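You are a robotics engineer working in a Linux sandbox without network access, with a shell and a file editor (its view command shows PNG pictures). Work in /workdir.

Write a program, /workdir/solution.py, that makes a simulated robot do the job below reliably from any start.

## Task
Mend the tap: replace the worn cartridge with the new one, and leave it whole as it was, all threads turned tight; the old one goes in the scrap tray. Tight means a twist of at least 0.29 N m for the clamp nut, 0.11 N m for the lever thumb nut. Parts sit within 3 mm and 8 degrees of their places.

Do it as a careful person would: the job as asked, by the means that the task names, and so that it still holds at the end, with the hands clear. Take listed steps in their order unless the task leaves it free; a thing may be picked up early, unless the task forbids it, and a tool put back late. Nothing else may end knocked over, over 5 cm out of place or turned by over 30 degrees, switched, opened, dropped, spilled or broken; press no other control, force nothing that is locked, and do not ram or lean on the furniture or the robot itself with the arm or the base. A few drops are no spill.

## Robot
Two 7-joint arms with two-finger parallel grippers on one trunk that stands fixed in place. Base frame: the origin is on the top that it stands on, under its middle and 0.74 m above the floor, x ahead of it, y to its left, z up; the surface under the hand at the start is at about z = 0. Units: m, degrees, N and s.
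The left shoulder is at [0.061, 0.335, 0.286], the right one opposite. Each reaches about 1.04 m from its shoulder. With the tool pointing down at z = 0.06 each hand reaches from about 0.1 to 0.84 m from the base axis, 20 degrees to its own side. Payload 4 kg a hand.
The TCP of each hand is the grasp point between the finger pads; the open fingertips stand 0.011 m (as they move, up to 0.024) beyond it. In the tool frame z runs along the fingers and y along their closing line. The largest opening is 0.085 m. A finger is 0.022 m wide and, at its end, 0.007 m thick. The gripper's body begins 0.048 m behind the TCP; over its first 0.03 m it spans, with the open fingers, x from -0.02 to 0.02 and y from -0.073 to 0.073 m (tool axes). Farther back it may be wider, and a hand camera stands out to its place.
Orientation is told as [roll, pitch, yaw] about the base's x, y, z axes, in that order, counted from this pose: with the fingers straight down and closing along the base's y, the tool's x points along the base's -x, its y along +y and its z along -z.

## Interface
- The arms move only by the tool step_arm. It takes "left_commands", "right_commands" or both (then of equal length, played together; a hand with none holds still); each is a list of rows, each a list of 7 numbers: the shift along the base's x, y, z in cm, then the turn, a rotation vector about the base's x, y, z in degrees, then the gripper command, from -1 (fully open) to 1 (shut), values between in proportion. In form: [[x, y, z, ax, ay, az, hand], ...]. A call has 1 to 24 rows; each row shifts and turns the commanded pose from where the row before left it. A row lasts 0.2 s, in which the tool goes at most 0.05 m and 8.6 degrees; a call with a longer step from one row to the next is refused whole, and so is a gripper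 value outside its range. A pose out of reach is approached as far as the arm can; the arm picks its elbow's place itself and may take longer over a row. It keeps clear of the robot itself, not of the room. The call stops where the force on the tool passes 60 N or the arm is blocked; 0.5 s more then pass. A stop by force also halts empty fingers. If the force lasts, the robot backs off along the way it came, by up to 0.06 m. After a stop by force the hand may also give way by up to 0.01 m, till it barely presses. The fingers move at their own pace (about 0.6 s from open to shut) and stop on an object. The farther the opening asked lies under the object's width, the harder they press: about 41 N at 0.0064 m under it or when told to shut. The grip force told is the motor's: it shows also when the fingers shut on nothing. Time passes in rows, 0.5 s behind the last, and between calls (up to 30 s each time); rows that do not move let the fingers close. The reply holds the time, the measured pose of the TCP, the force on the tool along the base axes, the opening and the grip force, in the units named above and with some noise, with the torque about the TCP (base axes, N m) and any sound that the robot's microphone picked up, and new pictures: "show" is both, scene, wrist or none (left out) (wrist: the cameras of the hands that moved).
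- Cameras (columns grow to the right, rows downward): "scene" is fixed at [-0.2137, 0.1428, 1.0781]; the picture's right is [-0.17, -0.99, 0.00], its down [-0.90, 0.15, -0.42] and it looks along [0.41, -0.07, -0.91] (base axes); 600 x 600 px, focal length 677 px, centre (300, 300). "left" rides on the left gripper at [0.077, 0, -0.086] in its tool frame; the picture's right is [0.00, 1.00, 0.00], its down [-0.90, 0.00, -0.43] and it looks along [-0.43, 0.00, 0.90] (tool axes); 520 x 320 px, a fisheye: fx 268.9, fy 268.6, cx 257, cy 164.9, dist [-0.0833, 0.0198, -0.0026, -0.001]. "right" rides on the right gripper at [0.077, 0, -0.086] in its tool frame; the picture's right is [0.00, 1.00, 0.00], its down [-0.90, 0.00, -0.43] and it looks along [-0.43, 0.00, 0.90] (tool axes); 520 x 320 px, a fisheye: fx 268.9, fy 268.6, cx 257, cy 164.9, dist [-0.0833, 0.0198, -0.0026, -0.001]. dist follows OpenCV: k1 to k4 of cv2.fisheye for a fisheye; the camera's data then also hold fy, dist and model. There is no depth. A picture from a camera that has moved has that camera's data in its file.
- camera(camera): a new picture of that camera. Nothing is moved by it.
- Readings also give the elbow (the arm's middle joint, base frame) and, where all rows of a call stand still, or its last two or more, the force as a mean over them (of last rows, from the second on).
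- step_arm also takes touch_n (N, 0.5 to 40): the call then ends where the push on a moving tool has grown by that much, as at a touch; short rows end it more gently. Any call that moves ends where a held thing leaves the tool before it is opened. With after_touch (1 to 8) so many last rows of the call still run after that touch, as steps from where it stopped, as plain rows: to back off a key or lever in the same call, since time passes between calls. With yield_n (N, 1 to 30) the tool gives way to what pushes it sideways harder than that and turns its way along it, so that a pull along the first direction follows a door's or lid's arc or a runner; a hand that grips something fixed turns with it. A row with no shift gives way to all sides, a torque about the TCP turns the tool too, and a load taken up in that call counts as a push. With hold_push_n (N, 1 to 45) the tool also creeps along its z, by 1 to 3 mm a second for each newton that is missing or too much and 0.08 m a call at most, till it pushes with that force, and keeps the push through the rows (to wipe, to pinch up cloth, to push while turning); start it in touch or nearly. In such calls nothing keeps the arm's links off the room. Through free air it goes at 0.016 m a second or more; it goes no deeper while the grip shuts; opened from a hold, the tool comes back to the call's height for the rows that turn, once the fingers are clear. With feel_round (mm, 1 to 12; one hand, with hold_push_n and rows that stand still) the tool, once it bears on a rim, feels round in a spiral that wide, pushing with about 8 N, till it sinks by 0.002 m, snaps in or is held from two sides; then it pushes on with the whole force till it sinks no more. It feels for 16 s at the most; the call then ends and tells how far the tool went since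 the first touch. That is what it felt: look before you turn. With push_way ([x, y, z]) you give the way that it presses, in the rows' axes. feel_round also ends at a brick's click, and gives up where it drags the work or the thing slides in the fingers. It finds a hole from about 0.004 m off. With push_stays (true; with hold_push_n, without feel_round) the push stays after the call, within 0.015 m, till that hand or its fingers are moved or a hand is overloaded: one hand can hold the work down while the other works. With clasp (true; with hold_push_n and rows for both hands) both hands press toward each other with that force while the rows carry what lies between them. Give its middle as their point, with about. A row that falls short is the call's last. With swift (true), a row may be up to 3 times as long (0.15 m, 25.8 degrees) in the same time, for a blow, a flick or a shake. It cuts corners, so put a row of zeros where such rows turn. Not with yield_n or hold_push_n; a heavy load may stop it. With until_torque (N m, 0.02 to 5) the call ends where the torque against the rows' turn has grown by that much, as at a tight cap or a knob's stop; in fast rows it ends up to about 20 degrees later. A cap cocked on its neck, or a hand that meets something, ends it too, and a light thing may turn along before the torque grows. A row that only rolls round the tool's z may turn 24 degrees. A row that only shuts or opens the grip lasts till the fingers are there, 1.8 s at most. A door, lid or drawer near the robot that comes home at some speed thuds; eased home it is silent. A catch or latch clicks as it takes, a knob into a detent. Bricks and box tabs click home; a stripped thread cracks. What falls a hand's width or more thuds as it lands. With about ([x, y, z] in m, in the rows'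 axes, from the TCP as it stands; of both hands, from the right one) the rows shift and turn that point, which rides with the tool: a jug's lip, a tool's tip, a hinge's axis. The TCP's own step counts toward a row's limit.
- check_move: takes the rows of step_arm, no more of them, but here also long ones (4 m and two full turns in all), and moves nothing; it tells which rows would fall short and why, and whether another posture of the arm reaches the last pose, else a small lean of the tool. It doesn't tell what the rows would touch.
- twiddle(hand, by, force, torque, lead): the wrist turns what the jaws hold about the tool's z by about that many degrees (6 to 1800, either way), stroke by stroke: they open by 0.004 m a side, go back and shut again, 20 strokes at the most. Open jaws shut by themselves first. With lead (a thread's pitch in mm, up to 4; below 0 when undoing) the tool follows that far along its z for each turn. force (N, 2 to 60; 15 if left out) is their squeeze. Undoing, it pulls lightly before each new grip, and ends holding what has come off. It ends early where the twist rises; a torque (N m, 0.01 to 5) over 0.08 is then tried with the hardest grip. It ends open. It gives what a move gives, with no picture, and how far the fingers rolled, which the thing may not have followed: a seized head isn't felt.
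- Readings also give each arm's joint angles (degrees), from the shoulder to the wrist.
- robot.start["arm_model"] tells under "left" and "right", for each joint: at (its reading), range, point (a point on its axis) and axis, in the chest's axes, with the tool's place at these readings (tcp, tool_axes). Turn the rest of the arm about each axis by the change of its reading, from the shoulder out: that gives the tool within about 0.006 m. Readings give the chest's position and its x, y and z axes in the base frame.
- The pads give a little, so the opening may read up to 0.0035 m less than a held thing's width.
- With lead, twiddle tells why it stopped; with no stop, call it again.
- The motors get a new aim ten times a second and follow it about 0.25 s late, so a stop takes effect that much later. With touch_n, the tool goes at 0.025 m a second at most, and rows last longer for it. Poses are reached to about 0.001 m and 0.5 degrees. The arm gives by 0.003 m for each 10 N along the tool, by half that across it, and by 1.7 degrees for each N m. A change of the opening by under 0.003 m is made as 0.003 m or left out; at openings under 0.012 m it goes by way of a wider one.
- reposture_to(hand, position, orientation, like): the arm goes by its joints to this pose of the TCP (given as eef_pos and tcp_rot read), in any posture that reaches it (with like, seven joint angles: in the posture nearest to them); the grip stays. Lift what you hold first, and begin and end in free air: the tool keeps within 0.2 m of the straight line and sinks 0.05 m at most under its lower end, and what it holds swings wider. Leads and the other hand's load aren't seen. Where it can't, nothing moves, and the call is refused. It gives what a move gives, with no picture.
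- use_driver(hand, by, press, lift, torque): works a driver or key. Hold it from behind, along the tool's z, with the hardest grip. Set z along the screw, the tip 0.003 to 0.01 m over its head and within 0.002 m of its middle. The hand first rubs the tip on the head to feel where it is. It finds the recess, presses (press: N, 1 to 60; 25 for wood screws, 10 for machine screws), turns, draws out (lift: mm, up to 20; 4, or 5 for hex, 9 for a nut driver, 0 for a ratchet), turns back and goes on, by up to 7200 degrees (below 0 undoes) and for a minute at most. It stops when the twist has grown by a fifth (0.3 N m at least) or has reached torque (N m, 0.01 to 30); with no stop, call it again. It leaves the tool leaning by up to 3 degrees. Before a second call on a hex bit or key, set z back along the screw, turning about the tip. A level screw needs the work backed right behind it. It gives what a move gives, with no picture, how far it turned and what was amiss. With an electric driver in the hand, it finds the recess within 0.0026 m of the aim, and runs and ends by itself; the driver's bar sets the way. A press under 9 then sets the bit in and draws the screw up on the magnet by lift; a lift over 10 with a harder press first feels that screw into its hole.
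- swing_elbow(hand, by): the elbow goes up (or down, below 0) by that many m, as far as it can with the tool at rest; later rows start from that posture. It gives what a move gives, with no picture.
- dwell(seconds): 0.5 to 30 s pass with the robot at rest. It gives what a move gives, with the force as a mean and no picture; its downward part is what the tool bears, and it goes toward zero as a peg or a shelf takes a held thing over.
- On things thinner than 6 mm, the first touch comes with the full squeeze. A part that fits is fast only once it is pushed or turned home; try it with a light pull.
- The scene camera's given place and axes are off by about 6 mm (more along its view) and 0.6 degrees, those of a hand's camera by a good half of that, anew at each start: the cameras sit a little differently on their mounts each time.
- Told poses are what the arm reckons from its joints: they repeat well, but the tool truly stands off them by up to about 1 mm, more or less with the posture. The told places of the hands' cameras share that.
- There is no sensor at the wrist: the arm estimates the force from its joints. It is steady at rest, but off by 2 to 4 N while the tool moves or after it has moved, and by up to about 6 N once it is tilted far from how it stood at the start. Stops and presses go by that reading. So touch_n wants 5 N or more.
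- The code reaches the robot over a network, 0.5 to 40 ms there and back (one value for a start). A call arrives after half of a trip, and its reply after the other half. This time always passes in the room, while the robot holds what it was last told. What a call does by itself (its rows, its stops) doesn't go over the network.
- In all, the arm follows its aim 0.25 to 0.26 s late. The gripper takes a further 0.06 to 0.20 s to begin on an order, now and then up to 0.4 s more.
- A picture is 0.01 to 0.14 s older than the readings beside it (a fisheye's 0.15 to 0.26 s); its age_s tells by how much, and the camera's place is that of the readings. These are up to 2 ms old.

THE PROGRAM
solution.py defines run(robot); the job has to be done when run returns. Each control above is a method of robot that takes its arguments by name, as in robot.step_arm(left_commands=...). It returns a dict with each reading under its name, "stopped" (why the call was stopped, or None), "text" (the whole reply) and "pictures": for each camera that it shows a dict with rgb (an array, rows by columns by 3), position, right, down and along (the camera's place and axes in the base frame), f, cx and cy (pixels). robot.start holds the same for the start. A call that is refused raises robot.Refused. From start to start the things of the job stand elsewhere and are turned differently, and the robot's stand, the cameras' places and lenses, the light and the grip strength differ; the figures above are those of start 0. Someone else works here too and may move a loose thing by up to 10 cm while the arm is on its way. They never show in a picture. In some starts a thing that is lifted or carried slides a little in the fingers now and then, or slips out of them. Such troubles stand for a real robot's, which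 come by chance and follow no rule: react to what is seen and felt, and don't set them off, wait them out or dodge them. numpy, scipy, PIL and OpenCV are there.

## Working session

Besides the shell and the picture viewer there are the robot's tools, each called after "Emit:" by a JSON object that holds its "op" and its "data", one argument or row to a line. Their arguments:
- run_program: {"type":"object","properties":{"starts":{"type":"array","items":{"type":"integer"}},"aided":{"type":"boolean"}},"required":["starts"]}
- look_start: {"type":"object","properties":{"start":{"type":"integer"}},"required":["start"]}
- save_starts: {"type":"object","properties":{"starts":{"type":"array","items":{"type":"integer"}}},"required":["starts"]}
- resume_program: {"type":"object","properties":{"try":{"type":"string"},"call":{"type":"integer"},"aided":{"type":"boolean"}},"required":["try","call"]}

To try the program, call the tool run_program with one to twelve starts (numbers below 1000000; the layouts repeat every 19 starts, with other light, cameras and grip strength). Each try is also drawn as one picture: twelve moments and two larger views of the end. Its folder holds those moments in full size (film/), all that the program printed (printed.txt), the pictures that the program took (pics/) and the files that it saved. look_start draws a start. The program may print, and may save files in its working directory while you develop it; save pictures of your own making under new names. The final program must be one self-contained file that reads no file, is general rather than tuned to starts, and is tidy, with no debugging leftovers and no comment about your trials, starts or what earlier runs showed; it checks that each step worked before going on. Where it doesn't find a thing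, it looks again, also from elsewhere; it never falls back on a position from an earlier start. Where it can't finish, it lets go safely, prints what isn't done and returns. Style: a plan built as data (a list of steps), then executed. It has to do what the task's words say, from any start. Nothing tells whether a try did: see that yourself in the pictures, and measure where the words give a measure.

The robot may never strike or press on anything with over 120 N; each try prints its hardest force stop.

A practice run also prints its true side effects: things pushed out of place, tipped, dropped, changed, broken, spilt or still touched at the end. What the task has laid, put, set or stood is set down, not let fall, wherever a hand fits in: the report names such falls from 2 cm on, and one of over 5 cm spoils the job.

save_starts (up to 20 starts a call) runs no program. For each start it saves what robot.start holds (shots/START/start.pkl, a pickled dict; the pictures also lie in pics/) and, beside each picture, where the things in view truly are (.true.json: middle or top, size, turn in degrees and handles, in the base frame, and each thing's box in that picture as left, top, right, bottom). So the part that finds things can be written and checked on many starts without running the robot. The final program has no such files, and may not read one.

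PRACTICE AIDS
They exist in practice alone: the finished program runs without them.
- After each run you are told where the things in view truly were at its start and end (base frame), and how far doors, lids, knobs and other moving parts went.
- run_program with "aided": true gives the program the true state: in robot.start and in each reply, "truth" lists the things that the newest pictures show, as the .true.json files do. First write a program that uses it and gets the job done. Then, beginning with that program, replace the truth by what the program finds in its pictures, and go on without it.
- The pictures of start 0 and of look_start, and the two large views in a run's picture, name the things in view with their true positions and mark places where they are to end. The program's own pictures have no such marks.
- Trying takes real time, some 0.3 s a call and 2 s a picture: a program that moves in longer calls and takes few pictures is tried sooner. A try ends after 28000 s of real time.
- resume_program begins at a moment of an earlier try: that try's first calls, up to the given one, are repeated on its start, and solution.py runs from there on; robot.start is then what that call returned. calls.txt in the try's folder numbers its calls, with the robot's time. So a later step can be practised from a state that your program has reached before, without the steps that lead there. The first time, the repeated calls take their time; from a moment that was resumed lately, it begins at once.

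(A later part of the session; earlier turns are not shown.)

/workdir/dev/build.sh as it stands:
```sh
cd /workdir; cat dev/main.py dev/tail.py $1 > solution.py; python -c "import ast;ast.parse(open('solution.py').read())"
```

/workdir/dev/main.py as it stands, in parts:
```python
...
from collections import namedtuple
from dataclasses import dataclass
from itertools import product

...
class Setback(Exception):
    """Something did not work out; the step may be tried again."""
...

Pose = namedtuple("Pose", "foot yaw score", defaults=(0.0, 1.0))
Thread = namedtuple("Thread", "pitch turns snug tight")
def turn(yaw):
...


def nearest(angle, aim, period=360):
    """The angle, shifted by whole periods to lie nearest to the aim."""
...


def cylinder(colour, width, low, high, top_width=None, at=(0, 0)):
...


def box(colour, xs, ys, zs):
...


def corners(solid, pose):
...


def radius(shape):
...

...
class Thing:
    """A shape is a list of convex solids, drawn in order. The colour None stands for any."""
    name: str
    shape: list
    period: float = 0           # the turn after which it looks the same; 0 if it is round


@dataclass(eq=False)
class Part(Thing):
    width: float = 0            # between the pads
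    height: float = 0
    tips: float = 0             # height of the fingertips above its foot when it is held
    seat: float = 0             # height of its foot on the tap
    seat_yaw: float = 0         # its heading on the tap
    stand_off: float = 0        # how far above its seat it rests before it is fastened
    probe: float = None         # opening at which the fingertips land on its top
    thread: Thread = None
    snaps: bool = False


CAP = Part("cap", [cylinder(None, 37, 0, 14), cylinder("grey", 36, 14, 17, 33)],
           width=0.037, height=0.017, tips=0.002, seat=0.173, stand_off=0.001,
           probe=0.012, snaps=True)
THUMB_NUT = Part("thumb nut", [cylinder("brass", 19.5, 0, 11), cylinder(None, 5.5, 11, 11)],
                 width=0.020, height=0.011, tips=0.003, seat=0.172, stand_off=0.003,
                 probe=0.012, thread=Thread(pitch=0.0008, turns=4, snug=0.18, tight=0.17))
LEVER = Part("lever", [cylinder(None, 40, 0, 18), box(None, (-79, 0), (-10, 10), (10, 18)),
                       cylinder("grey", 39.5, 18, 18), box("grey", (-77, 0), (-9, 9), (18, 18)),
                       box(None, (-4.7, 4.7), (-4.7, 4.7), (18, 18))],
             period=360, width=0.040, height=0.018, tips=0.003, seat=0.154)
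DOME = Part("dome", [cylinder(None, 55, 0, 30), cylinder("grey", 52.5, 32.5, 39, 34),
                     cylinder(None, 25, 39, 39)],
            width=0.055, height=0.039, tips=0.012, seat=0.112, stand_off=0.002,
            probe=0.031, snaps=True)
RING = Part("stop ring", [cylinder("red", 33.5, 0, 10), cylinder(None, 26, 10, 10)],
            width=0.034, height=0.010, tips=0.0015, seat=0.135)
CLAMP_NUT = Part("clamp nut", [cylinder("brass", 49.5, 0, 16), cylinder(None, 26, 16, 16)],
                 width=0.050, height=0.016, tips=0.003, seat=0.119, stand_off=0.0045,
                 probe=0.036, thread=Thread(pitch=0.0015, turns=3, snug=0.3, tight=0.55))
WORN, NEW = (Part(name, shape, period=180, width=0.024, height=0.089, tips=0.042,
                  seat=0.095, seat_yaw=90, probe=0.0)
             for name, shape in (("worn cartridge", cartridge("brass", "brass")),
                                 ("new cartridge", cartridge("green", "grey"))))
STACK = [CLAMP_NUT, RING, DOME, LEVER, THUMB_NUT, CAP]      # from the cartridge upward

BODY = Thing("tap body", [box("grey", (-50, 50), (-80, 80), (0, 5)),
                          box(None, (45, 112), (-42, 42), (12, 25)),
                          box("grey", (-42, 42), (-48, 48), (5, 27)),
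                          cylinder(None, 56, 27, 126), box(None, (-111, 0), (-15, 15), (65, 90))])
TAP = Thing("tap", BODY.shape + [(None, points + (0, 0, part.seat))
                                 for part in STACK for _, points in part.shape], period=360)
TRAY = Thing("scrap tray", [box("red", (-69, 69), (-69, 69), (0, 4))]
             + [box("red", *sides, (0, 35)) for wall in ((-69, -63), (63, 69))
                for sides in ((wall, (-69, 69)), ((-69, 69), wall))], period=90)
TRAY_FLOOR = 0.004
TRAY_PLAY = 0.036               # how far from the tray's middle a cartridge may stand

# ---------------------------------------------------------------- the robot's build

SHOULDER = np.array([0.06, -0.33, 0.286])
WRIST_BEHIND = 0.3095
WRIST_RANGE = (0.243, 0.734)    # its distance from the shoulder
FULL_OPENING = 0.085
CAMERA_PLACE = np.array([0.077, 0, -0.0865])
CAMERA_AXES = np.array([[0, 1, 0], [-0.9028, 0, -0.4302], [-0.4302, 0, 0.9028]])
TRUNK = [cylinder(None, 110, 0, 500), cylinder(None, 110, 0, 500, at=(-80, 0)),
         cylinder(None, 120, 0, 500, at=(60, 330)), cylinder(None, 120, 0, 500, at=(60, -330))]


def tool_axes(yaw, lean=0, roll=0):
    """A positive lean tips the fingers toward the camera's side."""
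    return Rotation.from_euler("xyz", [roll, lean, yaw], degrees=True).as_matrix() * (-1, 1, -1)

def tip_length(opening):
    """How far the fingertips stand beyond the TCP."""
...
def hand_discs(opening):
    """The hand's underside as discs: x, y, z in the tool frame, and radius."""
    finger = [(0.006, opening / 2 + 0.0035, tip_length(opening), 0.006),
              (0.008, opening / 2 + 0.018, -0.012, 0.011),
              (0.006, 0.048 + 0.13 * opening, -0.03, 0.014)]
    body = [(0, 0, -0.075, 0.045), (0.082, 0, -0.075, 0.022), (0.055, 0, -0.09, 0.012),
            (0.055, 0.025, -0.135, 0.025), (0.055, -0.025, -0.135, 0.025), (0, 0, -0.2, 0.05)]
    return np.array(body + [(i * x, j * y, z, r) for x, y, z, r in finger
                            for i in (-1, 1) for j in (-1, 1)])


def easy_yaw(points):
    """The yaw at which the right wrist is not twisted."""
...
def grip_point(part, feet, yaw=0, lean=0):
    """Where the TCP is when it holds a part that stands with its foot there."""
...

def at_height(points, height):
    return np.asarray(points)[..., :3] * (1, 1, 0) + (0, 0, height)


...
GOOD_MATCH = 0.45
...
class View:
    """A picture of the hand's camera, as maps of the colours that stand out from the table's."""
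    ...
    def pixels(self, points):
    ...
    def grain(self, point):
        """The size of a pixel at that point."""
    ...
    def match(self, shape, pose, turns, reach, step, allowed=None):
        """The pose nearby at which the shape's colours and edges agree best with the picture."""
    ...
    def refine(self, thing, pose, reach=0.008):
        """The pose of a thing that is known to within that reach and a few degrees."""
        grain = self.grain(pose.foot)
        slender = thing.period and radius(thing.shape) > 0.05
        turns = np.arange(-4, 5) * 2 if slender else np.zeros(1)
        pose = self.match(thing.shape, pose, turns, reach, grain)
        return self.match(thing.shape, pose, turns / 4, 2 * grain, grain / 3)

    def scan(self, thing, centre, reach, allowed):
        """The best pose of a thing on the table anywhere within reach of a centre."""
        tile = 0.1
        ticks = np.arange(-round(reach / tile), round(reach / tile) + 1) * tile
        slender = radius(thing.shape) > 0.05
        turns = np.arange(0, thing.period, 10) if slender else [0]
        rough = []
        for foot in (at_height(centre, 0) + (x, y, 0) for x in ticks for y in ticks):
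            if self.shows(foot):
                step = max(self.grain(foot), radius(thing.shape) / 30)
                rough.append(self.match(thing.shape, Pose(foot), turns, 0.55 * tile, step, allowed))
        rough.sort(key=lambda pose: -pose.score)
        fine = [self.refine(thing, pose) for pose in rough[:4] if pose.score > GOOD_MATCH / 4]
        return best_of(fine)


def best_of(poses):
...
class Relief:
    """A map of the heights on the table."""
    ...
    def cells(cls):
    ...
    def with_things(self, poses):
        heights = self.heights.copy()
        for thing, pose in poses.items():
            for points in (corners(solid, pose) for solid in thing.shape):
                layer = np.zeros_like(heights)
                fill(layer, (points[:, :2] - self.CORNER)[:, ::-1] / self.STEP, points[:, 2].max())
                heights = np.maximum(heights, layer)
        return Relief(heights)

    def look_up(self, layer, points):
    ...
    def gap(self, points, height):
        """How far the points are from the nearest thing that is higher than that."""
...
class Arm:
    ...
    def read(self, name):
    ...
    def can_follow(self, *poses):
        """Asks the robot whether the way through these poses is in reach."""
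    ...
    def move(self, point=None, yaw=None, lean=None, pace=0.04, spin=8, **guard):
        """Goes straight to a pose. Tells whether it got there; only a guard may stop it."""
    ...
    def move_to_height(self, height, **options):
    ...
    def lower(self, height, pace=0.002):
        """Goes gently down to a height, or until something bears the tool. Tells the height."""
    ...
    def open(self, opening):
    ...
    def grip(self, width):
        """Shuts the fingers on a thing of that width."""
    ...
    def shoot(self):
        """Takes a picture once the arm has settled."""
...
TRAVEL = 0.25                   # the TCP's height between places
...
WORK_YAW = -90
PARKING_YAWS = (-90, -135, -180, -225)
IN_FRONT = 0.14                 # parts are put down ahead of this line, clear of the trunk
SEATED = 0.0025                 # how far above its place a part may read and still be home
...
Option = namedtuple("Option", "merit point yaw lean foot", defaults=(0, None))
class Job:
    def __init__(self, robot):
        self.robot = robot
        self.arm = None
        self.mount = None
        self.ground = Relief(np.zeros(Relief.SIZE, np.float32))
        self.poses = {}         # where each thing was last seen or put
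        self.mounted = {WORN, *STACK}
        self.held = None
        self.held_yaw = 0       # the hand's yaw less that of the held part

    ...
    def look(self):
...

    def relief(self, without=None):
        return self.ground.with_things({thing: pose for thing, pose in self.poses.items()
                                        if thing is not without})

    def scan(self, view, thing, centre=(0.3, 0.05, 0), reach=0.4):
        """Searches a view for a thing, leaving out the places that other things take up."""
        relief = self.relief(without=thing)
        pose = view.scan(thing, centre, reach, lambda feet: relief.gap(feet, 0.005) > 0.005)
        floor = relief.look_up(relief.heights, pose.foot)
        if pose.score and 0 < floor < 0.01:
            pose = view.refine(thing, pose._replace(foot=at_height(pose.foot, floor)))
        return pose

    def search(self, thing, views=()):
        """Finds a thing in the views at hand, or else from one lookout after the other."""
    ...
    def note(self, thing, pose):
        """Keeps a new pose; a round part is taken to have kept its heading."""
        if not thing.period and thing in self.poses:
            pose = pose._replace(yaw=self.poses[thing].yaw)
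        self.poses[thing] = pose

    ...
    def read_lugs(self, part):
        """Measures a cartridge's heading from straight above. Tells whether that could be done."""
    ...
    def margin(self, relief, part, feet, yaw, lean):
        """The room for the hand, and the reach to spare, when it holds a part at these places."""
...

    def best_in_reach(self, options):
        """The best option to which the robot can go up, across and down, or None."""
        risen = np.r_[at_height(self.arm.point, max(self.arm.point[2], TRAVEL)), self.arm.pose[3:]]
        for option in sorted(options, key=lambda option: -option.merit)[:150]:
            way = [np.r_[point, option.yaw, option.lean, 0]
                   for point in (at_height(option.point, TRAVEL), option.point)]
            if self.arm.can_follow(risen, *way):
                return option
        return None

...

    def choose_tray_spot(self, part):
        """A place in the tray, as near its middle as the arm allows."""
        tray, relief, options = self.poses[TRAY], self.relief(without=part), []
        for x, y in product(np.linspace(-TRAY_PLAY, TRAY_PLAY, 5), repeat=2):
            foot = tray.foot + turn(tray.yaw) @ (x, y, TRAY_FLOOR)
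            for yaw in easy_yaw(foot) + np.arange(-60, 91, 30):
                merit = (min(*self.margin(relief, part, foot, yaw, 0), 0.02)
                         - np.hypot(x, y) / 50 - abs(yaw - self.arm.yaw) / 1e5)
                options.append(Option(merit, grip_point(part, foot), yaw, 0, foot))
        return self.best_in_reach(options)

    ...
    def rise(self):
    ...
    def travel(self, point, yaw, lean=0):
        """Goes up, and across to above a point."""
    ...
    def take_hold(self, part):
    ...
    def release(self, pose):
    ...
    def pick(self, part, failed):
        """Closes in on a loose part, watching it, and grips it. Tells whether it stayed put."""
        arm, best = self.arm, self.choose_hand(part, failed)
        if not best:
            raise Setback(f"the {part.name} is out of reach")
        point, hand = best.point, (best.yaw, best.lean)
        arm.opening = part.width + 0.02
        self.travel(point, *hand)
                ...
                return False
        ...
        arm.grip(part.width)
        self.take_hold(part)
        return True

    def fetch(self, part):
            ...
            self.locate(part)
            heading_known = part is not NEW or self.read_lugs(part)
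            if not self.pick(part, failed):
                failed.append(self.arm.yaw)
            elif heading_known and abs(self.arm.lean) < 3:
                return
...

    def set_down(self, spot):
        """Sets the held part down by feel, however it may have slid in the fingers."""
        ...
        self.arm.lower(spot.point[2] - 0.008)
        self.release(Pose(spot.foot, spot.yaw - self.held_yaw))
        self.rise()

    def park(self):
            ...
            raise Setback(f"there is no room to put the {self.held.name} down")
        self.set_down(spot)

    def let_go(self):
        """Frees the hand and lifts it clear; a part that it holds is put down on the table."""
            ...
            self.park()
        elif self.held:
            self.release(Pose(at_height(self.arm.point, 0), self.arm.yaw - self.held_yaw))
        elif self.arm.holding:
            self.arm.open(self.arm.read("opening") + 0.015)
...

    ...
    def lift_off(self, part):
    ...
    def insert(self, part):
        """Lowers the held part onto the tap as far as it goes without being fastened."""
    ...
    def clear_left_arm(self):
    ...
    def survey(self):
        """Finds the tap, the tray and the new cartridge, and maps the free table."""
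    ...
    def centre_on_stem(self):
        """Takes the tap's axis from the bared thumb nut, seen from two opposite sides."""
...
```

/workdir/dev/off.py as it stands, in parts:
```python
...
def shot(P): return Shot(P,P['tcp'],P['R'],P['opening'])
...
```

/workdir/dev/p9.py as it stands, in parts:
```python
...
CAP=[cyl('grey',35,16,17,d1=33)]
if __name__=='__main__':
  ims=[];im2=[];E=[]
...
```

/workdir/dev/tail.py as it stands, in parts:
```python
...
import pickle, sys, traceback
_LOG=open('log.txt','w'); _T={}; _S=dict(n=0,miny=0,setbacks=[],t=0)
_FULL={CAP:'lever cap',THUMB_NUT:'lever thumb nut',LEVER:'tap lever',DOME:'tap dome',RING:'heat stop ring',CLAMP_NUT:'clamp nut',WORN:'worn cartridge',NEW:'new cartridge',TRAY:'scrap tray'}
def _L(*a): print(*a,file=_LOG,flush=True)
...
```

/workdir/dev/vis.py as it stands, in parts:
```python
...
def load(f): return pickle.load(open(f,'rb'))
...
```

View /workdir/dev/a.png

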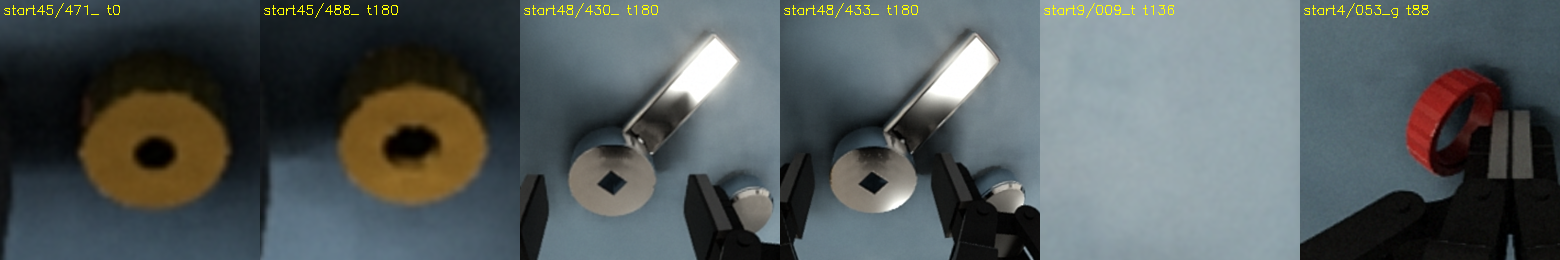

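```bash
cd /workdir && cp dev/main.py dev/main_v1.py && cat > dev/ed.py <<'E'
class Ed:
    def __init__(s,f='dev/main.py'): s.f=f; s.s=open(f).read()
    def rep(s,a,b):
        assert s.s.count(a)==1,(s.s.count(a),a)
        s.s=s.s.replace(a,b)
    def between(s,a,b,new):
        assert s.s.count(a)==1,(s.s.count(a),a)
        i=s.s.index(a); j=s.s.index(b,i); s.s=s.s[:i]+new+s.s[j:]
    def save(s): open(s.f,'w').write(s.s)
E
python - <<'E'
import sys; sys.path.insert(0,'dev')
from ed import Ed
e=Ed(); rep,between=e.rep,e.between
rep('import dataclass\n','import dataclass, replace\n')
rep('Pose = namedtuple("Pose", "foot yaw score", defaults=(0.0, 1.0))','Pose = namedtuple("Pose", "foot yaw score form", defaults=(0.0, 1.0, None))')
rep('''    period: float = 0           # the turn after which it looks the same; 0 if it is round
''','''    period: float = 0           # the turn after which it looks the same; 0 if it is round
    slender: bool = False       # whether its heading shows in its outline
''')
rep('''    seat: float = 0   ''','''    waist: float = 0            # height of the middle of where the pads touch it
    skew: float = 90            # how far off its y axis the fingers may close
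    seat: float = 0   ''')
rep('''    snaps: bool = False
''','''    snaps: bool = False
    after: "Part" = None        # of a fallen form: the form that a quarter turn leads to
''')
rep('tips=0.002, seat=0.173, stand_off=0.001,\n           probe','tips=0.002, waist=0.008, seat=0.173, stand_off=0.001,\n           probe')
rep('tips=0.003, seat=0.172, stand_off=0.003,','tips=0.003, waist=0.0055, seat=0.172, stand_off=0.003,')
rep('period=360, width=0.040, height=0.018, tips=0.003, seat=0.154)','period=360, slender=True, width=0.040, height=0.018, tips=0.003, waist=0.005, skew=40,\n             seat=0.154)')
rep('tips=0.012, seat=0.112,','tips=0.012, waist=0.019, seat=0.112,')
rep('tips=0.0015, seat=0.135)','tips=0.0015, waist=0.005, seat=0.135)')
rep('tips=0.003, seat=0.119,','tips=0.003, waist=0.008, seat=0.119,')
rep('height=0.089, tips=0.042,\n','height=0.089, tips=0.042, waist=0.05,\n')
rep('''# from the cartridge upward
''','''# from the cartridge upward


def on_side(part, solids, period=180):
    """The form of a part that lies on its side: these solids with their axis along x."""
    rim = radius(solids)
    shape = [(colour, (points - (0, 0, part.waist))[:, ::-1] + (0, 0, rim))
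             for colour, points in solids]
    return replace(part, shape=shape, period=period, slender=True, height=2 * rim,
                   tips=rim - 0.007, waist=rim, skew=0, after=part)


def overturned(part, colour):
    """The forms of a round part on its side and upside down."""
    side = on_side(part, [cylinder(colour, 1000 * part.width - 0.5, 0, 1000 * part.height)])
    return [side, replace(part, waist=part.height - part.waist, after=side)]


LEVER_ON_SIDE = replace(LEVER, height=0.04, waist=0.02, after=LEVER)
FALLEN = {
    CAP: overturned(CAP, "grey"), THUMB_NUT: overturned(THUMB_NUT, "brass"),
    DOME: overturned(DOME, "grey"), RING: overturned(RING, "red"),
    CLAMP_NUT: overturned(CLAMP_NUT, "brass"),
    LEVER: [replace(LEVER, tips=0.0095, waist=0.013, skew=0, after=LEVER_ON_SIDE,
                    shape=[box(None, (-10, 10), (0, 79), (0, 8)), box("grey", (-9, 9), (20, 77), (8, 8)),
                           cylinder(None, 40, 0, 18), cylinder("grey", 39.5, 18, 18),
                           box(None, (-4.7, 4.7), (-4.7, 4.7), (18, 18))])],
    **{part: [on_side(part, part.shape[:1] + part.shape[2:], period=360)] for part in (WORN, NEW)}}
''')
rep('for _, points in part.shape], period=360)','for _, points in part.shape],\n            period=360, slender=True)')
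rep('((-69, 69), wall))], period=90)','((-69, 69), wall))], period=90, slender=True)')
rep('''(0.055, -0.025, -0.135, 0.025), (0, 0, -0.2, 0.05)]''','''(0.055, -0.025, -0.135, 0.025), (0, 0, -0.2, 0.05),
            (0, 0, -0.3, 0.05)]''')
rep('''def at_height(points''','''def quarter_turn(form, foot, yaw, leans):
    """Where the TCP is before and after it turns a fallen part over, going from lean to lean.

    The pads sit as deep on the part as the table lets them at either end of the turn.
    """
    before, after = (tool_axes(yaw, lean) for lean in leans)
    ahead = np.sign(leans[0]) * tool_axes(yaw)[:, 0]
    sin, cos = np.abs(before[2, [0, 2]])
    depth, half_pad = 0.006, 0.011
    floor = form.tips if form.after is LEVER_ON_SIDE else 0.0015
    up = max(floor + depth * cos + half_pad * sin - form.waist, 0)
    back = max(depth * sin + half_pad * cos - form.after.waist - 0.002, 0)
    offset = (depth - tip_length(form.width)) * before[:, 2] - back * ahead + (0, 0, up)
    return (at_height(foot, form.waist) + offset,
            at_height(foot, form.after.waist) + after @ before.T @ offset)


def at_height(points''')
rep('''        slender = thing.period and radius(thing.shape) > 0.05
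        turns = np.arange(-4, 5) * 2 if slender else np.zeros(1)
        pose = self.match(thing.shape, pose, turns, reach, grain)
        return self.match(thing.shape, pose, turns / 4, 2 * grain, grain / 3)
''','''        turns = np.arange(-4, 5) * 2 if thing.slender else np.zeros(1)
        pose = self.match(thing.shape, pose, turns, reach, grain)
        return self.match(thing.shape, pose, turns / 4, 2 * grain, grain / 3)._replace(form=thing)
''')
rep('''        slender = radius(thing.shape) > 0.05
        turns = np.arange(0, thing.period, 10) if slender else [0]
''','''        turns = np.arange(0, thing.period, 10) if thing.slender else [0]
''')
rep('for solid in thing.shape):\n                layer','for solid in (pose.form or thing).shape):\n                layer')
rep('''    def relief(self, without=None):''','''    def form(self, part):
        return self.poses[part].form or part

    def relief(self, without=None):''')
rep('''        self.held = None
        self.held_yaw''','''        self.fallen = set()     # the parts that may not be upright
        self.held = None
        self.held_yaw''')
between('''        pose = view.scan(thing, centre''','''        return pose

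    def search''','''        forms = [thing, *FALLEN[thing]] if thing in self.fallen else [thing]
        pose = best_of([view.scan(form, centre, reach, lambda feet: relief.gap(feet, 0.005) > 0.005)
                        for form in forms])
        floor = relief.look_up(relief.heights, pose.foot)
        if pose.score and 0 < floor < 0.01:
            pose = view.refine(pose.form, pose._replace(foot=at_height(pose.foot, floor)))
''')
rep('''        if not thing.period and thing in self.poses:''','''        if not (pose.form or thing).period and thing in self.poses:''')
between('''    def best_in_reach(''','''    def choose_tray_spot''','''    def best_in_reach(self, options, leans=()):
        """The best option to which the robot can go up, across and down, and lean so there."""
        risen = np.r_[at_height(self.arm.point, max(self.arm.point[2], TRAVEL)), self.arm.pose[3:]]
        for option in sorted(options, key=lambda option: -option.merit)[:150]:
            way = [np.r_[at_height(option.point, TRAVEL), option.yaw, option.lean, 0]]
            way += [np.r_[option.point, option.yaw, lean, 0] for lean in (option.lean, *leans)]
            if self.arm.can_follow(risen, *way):
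                return option
        return None

    def choose_hand(self, part, failed=()):
        """How a loose part is best taken, if possible not at a yaw that has failed."""
        pose, form, relief, options = self.poses[part], self.form(part), self.relief(without=part), []
        easy = easy_yaw(pose.foot)
        usual = pose.yaw + (180 if form.slender else WORK_YAW - self.poses[BODY].yaw)
        usual = easy if form in (WORN, NEW) else nearest(usual, easy)
        for lean, twist in product((0, 12, 24, 36, 48), range(-270, 271, 10)):
            if abs(nearest(twist, 0, 180)) <= form.skew:
                yaw = usual + twist
                room, reach = self.margin(relief, form, pose.foot, yaw, lean)
                merit = (min(room, 0.015) + 2 * min(room, 0) + min(reach, 0.01) - lean / 1000
                         - abs(twist) / 50000 - 0.004 * sum(abs(yaw - old) < 35 for old in failed))
                if reach > 0.005:
                    options.append(Option(merit, grip_point(form, pose.foot, yaw, lean), yaw, lean))
        return self.best_in_reach(options)

    def choose_spot(self, part, leans=()):
        """A roomy place near the tap to put the held part down, and to lean the hand so there."""
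        form, relief, lean, options = self.form(part), self.relief(without=part), self.arm.lean, []
        feet = Relief.cells()[::2, ::2]
        feet = feet[feet[..., 0] > IN_FRONT]
        for rank, yaw in enumerate(PARKING_YAWS):
            room, reach = np.min([self.margin(relief, form, feet, yaw, each)
                                  for each in (lean, *leans)], axis=0)
            outline = [corner for solid in form.shape if solid[0]
                       for corner in corners(solid, Pose(0, yaw - self.held_yaw))]
            space = np.min([relief.gap(feet + corner, 0) for corner in outline], axis=0)
            spare = np.min([room + 0.02, space, reach / 2], axis=0)
            costs = (np.linalg.norm(feet - self.poses[BODY].foot, axis=1) + 0.03 * rank
                     + 20 * np.maximum(0.04 - spare, 0) + 4 * np.maximum(0.07 - spare, 0))
            points = grip_point(form, feet, yaw, lean)
            options += [Option(-costs[i], points[i], yaw, lean, feet[i])
                        for i in np.flatnonzero(np.min([room, space, reach], axis=0) > 0.005)]
        spot = self.best_in_reach(options, leans)
        if not spot:
            raise Setback(f"there is no room to put the {part.name} down")
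        return spot

''')
between('''        point, hand = best.point''','''        self.take_hold(part)
        return True''','''        form, point, yaw = self.form(part), best.point, best.yaw
        arm.opening = part.width + 0.02
        self.travel(point, yaw, best.lean)
        clear = form.height - form.tips + 0.006
        arm.move_to_height(point[2] + clear + 0.03)
        for above in np.linspace(clear, 0, int(clear / 0.03) + 2):
            arrived = arm.lower(point[2] + above, pace=0.004) < point[2] + above + SEATED
            pose = self.look().refine(form, self.poses[part])
            if not arrived or pose.score < GOOD_MATCH:
                return False
            yaw += pose.yaw - self.poses[part].yaw
            self.note(part, pose)
            point = grip_point(form, pose.foot, yaw, best.lean)
            arm.move(point + (0, 0, above), yaw, best.lean)
        arm.grip(part.width)
''')
rep('''            heading_known = part is not NEW or self.read_lugs(part)
            if not self.pick(part, failed):
                failed.append(self.arm.yaw)
''','''            upright = self.form(part) is part
            heading_known = upright and (part is not NEW or self.read_lugs(part))
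            if not self.pick(part, failed):
                failed.append(self.arm.yaw)
            elif not upright:
                self.turn_over(part)
''')
between('''        self.release(Pose(spot.foot, spot.yaw - self.held_yaw))''','''    def let_go(self''','''        self.release(Pose(spot.foot, spot.yaw - self.held_yaw, form=self.form(self.held)))

    def park(self):
        self.set_down(self.choose_spot(self.held))
        self.rise()

    def turn_over(self, part):
        """Takes the held part to a free place and turns it there until it lies flat or stands."""
        stem_ahead = self.form(part).period == 360 and abs(nearest(self.held_yaw, 0)) > 90
        leans = TURNING_LEANS[::-1] if stem_ahead else TURNING_LEANS
        spot = self.choose_spot(part, leans)
        self.set_down(spot)
        while self.form(part).after:
            if self.form(part) is LEVER_ON_SIDE:
                self.topple(part, spot, np.sign(leans[0]) * tool_axes(spot.yaw)[:, 0])
            else:
                self.tumble(part, spot, leans)
        self.rise()

    def tumble(self, part, spot, leans):
        """Gives a quarter turn to the part that lies between the open fingers."""
        arm, form = self.arm, self.form(part)
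        start, end = quarter_turn(form, spot.foot, spot.yaw, leans)
        arm.move_to_height(arm.point[2] + 0.015)
        arm.move(start + (0, 0, 0.015), spot.yaw, leans[0])
        if arm.lower(start[2]) > start[2] + SEATED:
            raise Setback(f"the fingers do not get around the {part.name}")
        arm.grip(part.width)
        self.take_hold(part)
        arm.move_to_height(max(start[2], end[2]) + 0.02)
        arm.move(end + (0, 0, 0.02), lean=leans[1])
        arm.lower(end[2] - 0.008)
        self.release(Pose(spot.foot, self.poses[part].yaw if form.period else spot.yaw, form=form.after))

    def topple(self, part, spot, ahead):
        """Nudges the lever, which stands on the rim of its hub, over onto its foot."""
        arm, level = self.arm, 0.028 + tip_length(0)
        arm.move_to_height(level + 0.035)
        arm.open(0)
        arm.move(at_height(spot.foot - 0.035 * ahead, level + 0.035), lean=0)
        arm.lower(level, pace=0.004)
        arm.move(arm.point + 0.04 * ahead, pace=0.003)
        self.poses[part] = Pose(spot.foot + 0.025 * ahead, self.poses[part].yaw - 90)

''')
rep('''        elif self.held:
            self.release(''','''        elif self.held:
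            self.fallen.add(self.held)
            self.release(''')
rep('''        self.set_down(spot)
        if self.look()''','''        self.set_down(spot)
        self.rise()
        if self.look()''')
rep('''IN_FRONT = ''','''TURNING_LEANS = (50, -40)       # the leans between which the hand gives a part a quarter turn
IN_FRONT = ''')
e.save()
E
cat > dev/x2.py <<'E'


def snap(job,tag,spot):
    arm=job.arm; keep=arm.pose.copy(); part=job._p; pose=job.poses[part]
    def sh(k):
        s=arm.shoot(); P=dict(s.picture); P.update(tcp=s.point,R=s.axes,truth=arm.reply.get('truth'),opening=s.opening,foot=pose.foot,yaw=pose.yaw,mount=job.mount)
        pickle.dump(P,open(f"d_{tag}_{k}.pkl",'wb'))
    job.rise(); t=_T.get(_FULL[part])
    for k,(dy,h,off) in enumerate(((0,0.25,0),(50,0.25,0),(50,0.09,0),(-40,0.07,0.077))):
        yaw=spot.yaw+(dy if spot.yaw<-140 else -dy)
        p=at_height(spot.foot-off*tool_axes(yaw)[:,0],h+(0.03 if part is DOME else 0))
        if not arm.can_follow(np.r_[p,yaw,0,0]): continue
        arm.move(p,yaw,0); sh(k)
    t=_T.get(_FULL[part]); _L('   STATE',tag,t['tilt'],np.round((np.array(t['centre'])-spot.foot)*1000))
    _S['setbacks'].append(f"{tag}:{t['tilt']}")
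    arm.move(at_height(keep[:3],0.13),keep[3],keep[4]); arm.move(keep[:3]+(0,0,0.0),keep[3],keep[4])
def exercise(job,part):
    job._p=part; job.lift_off(part); name=part.name.split()[0]
    if part is LEVER:
        job.set_down(job.choose_spot(part)); job.rise(); return
    spot=job.choose_spot(part,TURNING_LEANS); job.set_down(spot)
    side,inv=FALLEN[part]
    job.poses[part]=job.poses[part]._replace(form=replace(part,after=side))
    job.tumble(part,spot,TURNING_LEANS); snap(job,name+'_side',spot)
    job.poses[part]=job.poses[part]._replace(form=replace(side,after=inv))
    job.tumble(part,spot,TURNING_LEANS); snap(job,name+'_inv',spot)
    job.tumble(part,spot,TURNING_LEANS); job.tumble(part,spot,TURNING_LEANS); snap(job,name+'_up',spot)
    job.rise()
def run(robot):
    job=Job(robot)
    try:
        job.clear_left_arm(); job.survey()
        for part in STACK[::-1]:
            _L('##',part.name)
            try: exercise(job,part)
            except Setback: job.let_go()
            if part is CAP: job.centre_on_stem()
    except Exception: print(traceback.format_exc()[-900:])
    print('t',round(_S['t']),'calls',_S['n'],'elbow',round(_S['miny'],2),_S['setbacks'])
E
bash dev/build.sh dev/x2.py
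```

```text
(no output)
```

Emit:
{"op": "run_program", "data": {
  "starts": [43,44,46,39],
  "aided": true
}}

```text
start 43: the program ran to its end; ended at 622 s after 374 calls; force stops 0; side effects: none; picture: runs/032_start43/film.png
truly, at the start (base frame, m): new cartridge middle [0.219, 0.17, 0.044], turned 166.0 degrees; tap lever middle [0.295, 0.23, 0.163], turned -90.0 degrees; tap dome middle [0.325, 0.23, 0.131], turned -90.0 degrees; lever cap middle [0.325, 0.23, 0.181], turned -90.0 degrees; scrap tray top [0.331, -0.015, 0.004], turned 78.0 degrees; scrap tray middle [0.331, -0.015, 0.018], turned 78.0 degrees; leaflet middle [0.561, 0.286, 0.133], turned -80.0 degrees
truly, at the end (base frame, m): new cartridge middle [0.219, 0.17, 0.044], turned 166.0 degrees; heat stop ring middle [0.349, -0.14, 0.005], turned -90.0 degrees; tap lever middle [0.148, 0.063, 0.009], turned 0.0 degrees; clamp nut middle [0.325, 0.23, 0.127], turned -90.0 degrees; tap dome middle [0.499, -0.03, 0.019], turned 109.0 degrees; lever thumb nut middle [0.359, -0.171, 0.01], turned 50.0 degrees; lever cap middle [0.441, -0.178, 0.009], turned -100.0 degrees; worn cartridge middle [0.325, 0.23, 0.139], turned -90.0 degrees; scrap tray top [0.331, -0.015, 0.004], turned 78.0 degrees; scrap tray middle [0.331, -0.015, 0.018], turned 78.0 degrees; pencil middle [0.65, -0.33, 0.004], turned -78.0 degrees
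n something outside); the commanded pose is now the measured one)

During handling of the above exception, another exception occurred:

Traceback (most recent call last):
  File "solution.py", line 1319, in run
    except Setback: job.let_go()
                    ~~~~~~~~~~^^
  File "solution.py", line 931, in let_go
    self.rise()
    ~~~~~~~~~^^
  File "solution.py", line 799, in rise
    self.arm.move_to_height(TRAVEL)
    ~~~~~~~~~~~~~~~~~~~~~~~^^^^^^^^
  File "solution.py", line 577, in move_to_height
    return self.move(at_height(self.point, height), **options)
           ~~~~~~~~~^^^^^^^^^^^^^^^^^^^^^^^^^^^^^^^^^^^^^^^^^^
  File "solution.py", line 574, in move
    raise Setback(f"the arm was stopped ({stop})")
<run_path>.Setback: the arm was stopped (stopped in row 2 (right hand): the arm was blocked (upper arm on something outside); the commanded pose is now the measured one)

t 622 calls 374 elbow -0.6 ['cap_side:90', 'cap_inv:180', 'cap_up:0', 'thumb_side:90', 'thumb_inv:180', '251:the fingers do not get around the thumb nut', 'dome_side:90', 'dome_inv:90', 'dome_up:0', '373:the arm was stopped (stopped in row 7 (right hand): the arm ', '374:the arm was stopped (stopped in row 2 (right hand): the arm ']

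start 44: the program ran to its end; ended at 755 s after 455 calls; force stops 0; side effects: none; picture: runs/032_start44/film.png
truly, at the start (base frame, m): new cartridge middle [0.109, 0.124, 0.044], turned -61.0 degrees; tap lever middle [0.195, 0.23, 0.163], turned -90.0 degrees; tap dome middle [0.225, 0.23, 0.131], turned -90.0 degrees; lever cap middle [0.225, 0.23, 0.181], turned -90.0 degrees; scrap tray top [0.308, -0.084, 0.004], turned -125.0 degrees; leaflet middle [0.48, 0.265, 0.133], turned -86.0 degrees
truly, at the end (base frame, m): new cartridge middle [0.109, 0.124, 0.044], turned -61.0 degrees; heat stop ring middle [0.3, 0.09, 0.005], turned -90.0 degrees; tap lever middle [0.469, -0.12, 0.009], turned -45.0 degrees; clamp nut middle [0.17, 0.07, 0.008], turned -42.0 degrees; tap dome middle [0.341, -0.25, 0.019], turned 140.0 degrees; lever thumb nut middle [0.189, 0.001, 0.006], turned 158.0 degrees; lever cap middle [0.24, 0.031, 0.009], turned 146.0 degrees; worn cartridge middle [0.225, 0.23, 0.139], turned -90.0 degrees; scrap tray top [0.308, -0.084, 0.004], turned -125.0 degrees; scrap tray middle [0.308, -0.084, 0.018], turned -125.0 degrees; leaflet middle [0.48, 0.265, 0.133], turned -86.0 degrees
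t 755 calls 455 elbow -0.54 ['cap_side:90', 'cap_inv:180', 'cap_up:0', 'thumb_side:90', 'thumb_inv:180', 'thumb_up:0', 'dome_side:90', 'dome_inv:180', 'dome_up:0', '387:there is no room to put the stop ring down', '447:there is no room to put the clamp nut down']

start 46: the program ran to its end; ended at 997 s after 617 calls; force stops 0; side effects: none; picture: runs/032_start46/film.png
truly, at the start (base frame, m): new cartridge middle [0.345, -0.052, 0.044], turned 24.0 degrees; tap lever middle [0.295, 0.08, 0.163], turned -90.0 degrees; tap dome middle [0.325, 0.08, 0.131], turned -90.0 degrees; lever cap middle [0.325, 0.08, 0.181], turned -90.0 degrees; scrap tray top [0.335, -0.269, 0.004], turned -70.0 degrees; scrap tray middle [0.335, -0.269, 0.018], turned -70.0 degrees; leaflet middle [0.592, 0.194, 0.133], turned -91.0 degrees
truly, at the end (base frame, m): new cartridge middle [0.345, -0.052, 0.044], turned 24.0 degrees; heat stop ring middle [0.349, -0.58, 0.005], turned -166.0 degrees; tap lever middle [0.179, 0.178, 0.009], turned -45.0 degrees; clamp nut middle [0.281, -0.581, 0.008], turned -169.0 degrees; tap dome middle [0.42, -0.119, 0.019], turned -115.0 degrees; lever thumb nut middle [0.36, -0.421, 0.006], turned -110.0 degrees; lever cap middle [0.24, -0.068, 0.009], turned 147.0 degrees; worn cartridge middle [0.325, 0.08, 0.139], turned -90.0 degrees; scrap tray top [0.335, -0.269, 0.004], turned -70.0 degrees; scrap tray middle [0.335, -0.269, 0.018], turned -70.0 degrees; pencil middle [0.65, -0.48, 0.004], turned -78.0 degrees
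t 998 calls 617 elbow -0.71 ['cap_side:90', 'cap_inv:180', 'cap_up:0', 'thumb_side:90', 'thumb_inv:180', 'thumb_up:0', 'dome_side:90', 'dome_inv:180', 'dome_up:0', 'stop_side:90', 'stop_inv:180', 'stop_up:0', 'clamp_side:90', 'clamp_inv:180', 'clamp_up:0']

start 39: the program ran to its end; ended at 691 s after 423 calls; force stops 0; side effects: none; picture: runs/032_start39/film.png
truly, at the start (base frame, m): new cartridge middle [0.126, 0.127, 0.044], turned -168.0 degrees; tap lever middle [0.245, 0.18, 0.163], turned -90.0 degrees; tap dome middle [0.275, 0.18, 0.131], turned -90.0 degrees; lever cap middle [0.275, 0.18, 0.181], turned -90.0 degrees; scrap tray top [0.173, -0.164, 0.004], turned -74.0 degrees; leaflet middle [0.521, 0.163, 0.133], turned -85.0 degrees
truly, at the end (base frame, m): new cartridge middle [0.126, 0.127, 0.044], turned -168.0 degrees; heat stop ring middle [0.301, 0.009, 0.005], turned 121.0 degrees; tap lever middle [0.171, 0.019, 0.009], turned 0.0 degrees; clamp nut middle [0.481, -0.176, 0.032], turned -40.0 degrees; tap dome middle [0.27, -0.081, 0.019], turned 47.0 degrees; lever thumb nut middle [0.352, -0.02, 0.006], turned -64.0 degrees; lever cap middle [0.296, -0.245, 0.009], turned 60.0 degrees; worn cartridge middle [0.482, -0.176, 0.044], turned -103.0 degrees; scrap tray top [0.17, -0.165, 0.004], turned -75.0 degrees; pencil middle [0.6, -0.38, 0.004], turned -78.0 degrees; leaflet middle [0.521, 0.163, 0.133], turned -85.0 degrees; scrap tray middle [0.17, -0.165, 0.018], turned -75.0 degrees
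t 691 calls 423 elbow -0.64 ['22:the part slipped out of the fingers', 'thumb_side:90', 'thumb_inv:90', 'thumb_up:0', 'dome_side:90', 'dome_inv:180', '266:the fingers did not close on the part', 'stop_side:90', 'stop_inv:180', 'stop_up:0', '416:there is no room to put the clamp nut down']
```

```bash
cd /workdir; sed -n '/## clamp/,$p' runs/032_start39/log.txt | tail -22 | cut -c1-200; echo; grep -B8 -A1 "SETBACK the fingers d" runs/032_start39/log.txt runs/032_start43/log.txt -h | cut -c1-170; grep STATE runs/032_start43/log.txt runs/032_start39/log.txt -h
```

```text
402 unscrew<lift_off<exercise t661 p 275.0 180.2 147.3 r 0.2 0.1 -74.9 F -3 -2 0 T -0.22 o 48.8 g41 q7 6 ey -0.12 
403 comes_along<unscrew<lift_off t662 p 275.0 180.2 147.3 r 0.2 0.1 -75.0 F -1 0 -8 T -0.14 o 48.8 g40 q7 6 ey -0.12 
404 comes_along<unscrew<lift_off t662 p 275.0 180.2 147.3 r 0.2 0.1 -75.1 F -1 -2 0 T -0.14 o 48.8 g41 q7 5 ey -0.12 
405 open<swing_back<unscrew t664 p 275.1 180.3 147.6 r 0.2 0.1 -75.2 F 1 2 -0 T -0.17 o 62.0 g0 q7 5 ey -0.12 
406 swing_back<unscrew<lift_off t667 p 273.7 181.2 147.5 r -0.1 0.1 94.9 F 1 2 -1 T -0.12 o 62.0 g0 q7 -112 ey 0.04 
407 rest<swing_back<unscrew t668 p 274.2 180.8 147.4 r 0.0 0.1 95.0 F -0 1 -1 T -0.14 o 62.0 g0 q7 -112 ey 0.04 
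408 swing_back<unscrew<lift_off t669 p 275.6 180.3 147.7 r -0.1 0.1 95.0 F 1 2 0 T -0.17 o 62.0 g0 q7 -112 ey 0.04 
409 open<grip<unscrew t670 p 274.6 179.7 147.7 r 0.0 0.1 95.0 F -1 2 -1 T -0.21 o 49.5 g40 q7 -112 ey 0.04 
410 unscrew<lift_off<exercise t673 p 275.1 180.8 148.4 r 0.2 0.2 -75.2 F -2 1 -2 T -0.10 o 49.5 g40 q7 5 ey -0.12 
411 comes_along<unscrew<lift_off t674 p 275.5 180.6 152.2 r 0.2 0.2 -75.2 F 2 3 -2 T -0.13 o 49.5 g41 q7 6 ey -0.12 
412 lift_off<exercise t675 p 274.6 180.5 172.8 r 0.2 0.4 -75.3 F -1 2 -1 T -0.09 o 23.8 g33 q7 7 ey -0.13 ['stopped in row 5 (right hand): the held thing left the tool; the commanded pose is now the m
413 lift_off<exercise t677 p 274.6 180.4 172.8 r 0.2 0.3 -75.3 F -2 2 -1 T -0.06 o 23.8 g41 q7 7 ey -0.13 
414 lift_off<exercise t678 p 274.5 180.4 172.8 r 0.2 0.3 -75.3 F -2 1 1 T -0.07 o 23.8 g40 q7 7 ey -0.13 
415 rise<lift_off<exercise t679 p 273.7 179.7 249.3 r 0.3 -0.2 -75.0 F 0 1 -10 T 0.02 o 23.8 g41 q7 11 ey -0.13 
416 check X [ 300. -270.   24. -225.  -40.    0.]
   SETBACK there is no room to put the clamp nut down
418 raise_elbow<travel<set_down t682 p 274.6 180.7 250.0 r 0.2 0.1 -75.2 F -1 2 -1 T -0.25 o 23.8 g41 q7 31 ey -0.12 ['right hand out of reach, approached as far as the arm can: row 1']
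419 travel<set_down<park t685 p 480.7 -180.4 249.9 r -0.3 -0.3 -89.9 F 0 2 -1 T -0.22 o 23.8 g41 q7 68 ey -0.30 
420 set_down<park<let_go t686 p 482.7 -176.1 79.8 r -0.5 0.3 -89.7 F -6 2 32 T -0.12 o 23.8 g41 q7 66 ey -0.27 
421 lower<set_down<park t687 p 482.7 -175.3 78.1 r -0.4 0.3 -89.8 F -0 3 -2 T -0.26 o 23.8 g41 q7 66 ey -0.27 ["stopped in row 3 (right hand): the force on the tool changed by as much as was asked; th
422 open<release<set_down t688 p 482.9 -175.4 79.8 r -0.4 0.3 -89.8 F -1 2 -0 T -0.25 o 65.1 g0 q7 66 ey -0.27 
423 rise<park<let_go t691 p 483.8 -175.7 250.5 r -0.5 0.3 -89.8 F 0 2 -2 T -0.13 o 65.1 g0 q7 68 ey -0.30 

   STATE dome_inv 180 [-0. -1. 19.]
260 snap<exercise t442 p 359.7 -179.8 130.2 r 0.4 -40.0 -90.5 F 1 2 -2 T -0.20 o 71.0 g0 q7 57 ey -0.02 
261 snap<exercise t443 p 359.2 -180.1 28.7 r 0.0 -40.1 -90.2 F 0 1 0 T -0.27 o 71.0 g0 q7 56 ey 0.02 
262 tumble<exercise t444 p 359.2 -180.3 45.2 r 0.2 -39.8 -90.3 F -1 -2 -2 T -0.07 o 71.0 g0 q7 56 ey 0.01 
263 tumble<exercise t447 p 359.9 -200.1 44.8 r 0.2 50.0 -89.9 F -1 2 -1 T -0.16 o 71.0 g0 q7 156 ey -0.58 
264 lower<tumble<exercise t449 p 359.9 -200.2 29.4 r 0.0 49.9 -90.0 F 1 2 1 T 0.02 o 71.0 g0 q7 154 ey -0.60 
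265 open<grip<tumble t450 p 359.6 -200.2 29.6 r 0.0 49.9 -90.0 F -0 5 -1 T -0.04 o 0.0 g22 q7 154 ey -0.60 
266 open<grip<tumble t452 p 359.4 -200.4 29.5 r -0.3 50.3 -90.2 F -1 2 0 T -0.23 o 74.9 g0 q7 154 ey -0.60 
   SETBACK the fingers did not close on the part
267 rise<let_go t453 p 359.1 -200.0 250.3 r -0.1 49.8 -90.2 F -1 2 -1 T -0.14 o 74.9 g0 q7 129 ey -0.45 
--
244 tumble<exercise t411 p 354.6 -203.6 44.6 r 0.3 -39.7 134.9 F -1 -1 0 T -0.14 o 19.2 g38 q7 -49 ey -0.48 
245 lower<tumble<exercise t414 p 353.7 -203.9 25.7 r 0.2 -39.7 134.9 F -2 -1 2 T -0.24 o 19.2 g38 q7 -48 ey -0.48 ["stopped in row 12 (right hand): the force on the tool 
246 lower<tumble<exercise t415 p 353.9 -203.9 25.7 r 0.2 -39.7 134.9 F -1 -1 2 T -0.17 o 19.2 g39 q7 -48 ey -0.48 ["stopped in row 3 (right hand): the force on the tool c
247 open<release<tumble t416 p 353.9 -203.9 25.7 r 0.2 -39.7 134.9 F -1 -1 2 T -0.20 o 35.5 g0 q7 -48 ey -0.48 
248 tumble<exercise t417 p 354.0 -203.7 41.0 r 0.2 -39.7 134.9 F -1 -1 2 T -0.15 o 35.5 g0 q7 -48 ey -0.48 
249 tumble<exercise t420 p 326.4 -174.6 41.0 r -0.3 50.1 134.5 F 1 -2 -1 T -0.15 o 35.5 g0 q7 -138 ey 0.02 
250 lower<tumble<exercise t421 p 326.7 -176.4 38.4 r -0.1 50.1 134.6 F 1 -1 -0 T -0.25 o 35.5 g0 q7 -138 ey 0.02 ["stopped in row 4 (right hand): the force on the tool ch
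251 lower<tumble<exercise t422 p 326.2 -175.8 37.7 r -0.2 50.1 134.5 F 1 -1 1 T -0.20 o 35.5 g0 q7 -138 ey 0.02 ["stopped in row 3 (right hand): the force on the tool cha
   SETBACK the fingers do not get around the thumb nut
252 rise<let_go t424 p 325.8 -176.4 250.2 r 0.0 49.7 134.8 F 1 -1 -1 T -0.28 o 35.5 g0 q7 -125 ey -0.17 
   STATE cap_side 90 [-3.  2. 19.]
   STATE cap_inv 180 [0. 3. 9.]
   STATE cap_up 0 [1. 2. 9.]
   STATE thumb_side 90 [ 1. -0. 10.]
   STATE thumb_inv 180 [0. 1. 6.]
   STATE dome_side 90 [ 2.  4. 28.]
   STATE dome_inv 90 [ 2.  4. 28.]
   STATE dome_up 0 [-1. -0. 19.]
   STATE thumb_side 90 [-7.  2. 10.]
   STATE thumb_inv 90 [-7.  2. 10.]
   STATE thumb_up 0 [ 2. -0.  6.]
   STATE dome_side 90 [ 4. -2. 28.]
   STATE dome_inv 180 [-0. -1. 19.]
   STATE stop_side 90 [-1. -3. 17.]
   STATE stop_inv 180 [ 0. -0.  5.]
   STATE stop_up 0 [ 1. -1.  5.]
```

```bash
cd /workdir && cat > dev/crops.py <<'E'
import sys; sys.path.insert(0,'dev')
from off import *
def crop(f,half,size=190,centre=None):
    P=load(f); v=View(shot(P),P['mount']); c3=P['foot']+(0,0,0.012); c=v.pixels(c3); h=half/v.grain(c3); s=size/2
    M=np.float32([[s/h,0,s-c[0]*s/h],[0,s/h,s-c[1]*s/h]])
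    im=cv2.warpAffine(P['rgb'],M,(size,size),flags=cv2.INTER_CUBIC); cv2.putText(im,f.split('start')[1][:-4].replace('/d_',' '),(3,14),0,0.45,(255,255,0),1); return im
if __name__=='__main__':
    ims=[]
    for part,half in (('cap',0.032),('dome',0.045),('stop',0.03),('clamp',0.04),('thumb',0.018)):
        for st,ks in (('side',(0,1,2)),('inv',(0,2,3)),('up',(2,3))):
            for k in ks:
                f=f'runs/032_start46/d_{part}_{st}_{k}.pkl'
                ims.append(crop(f,half) if os.path.exists(f) else np.zeros((190,190,3),np.uint8))
    save('dev/a.png',ims,8)
E
python dev/crops.py
```

```text
(no output)
```

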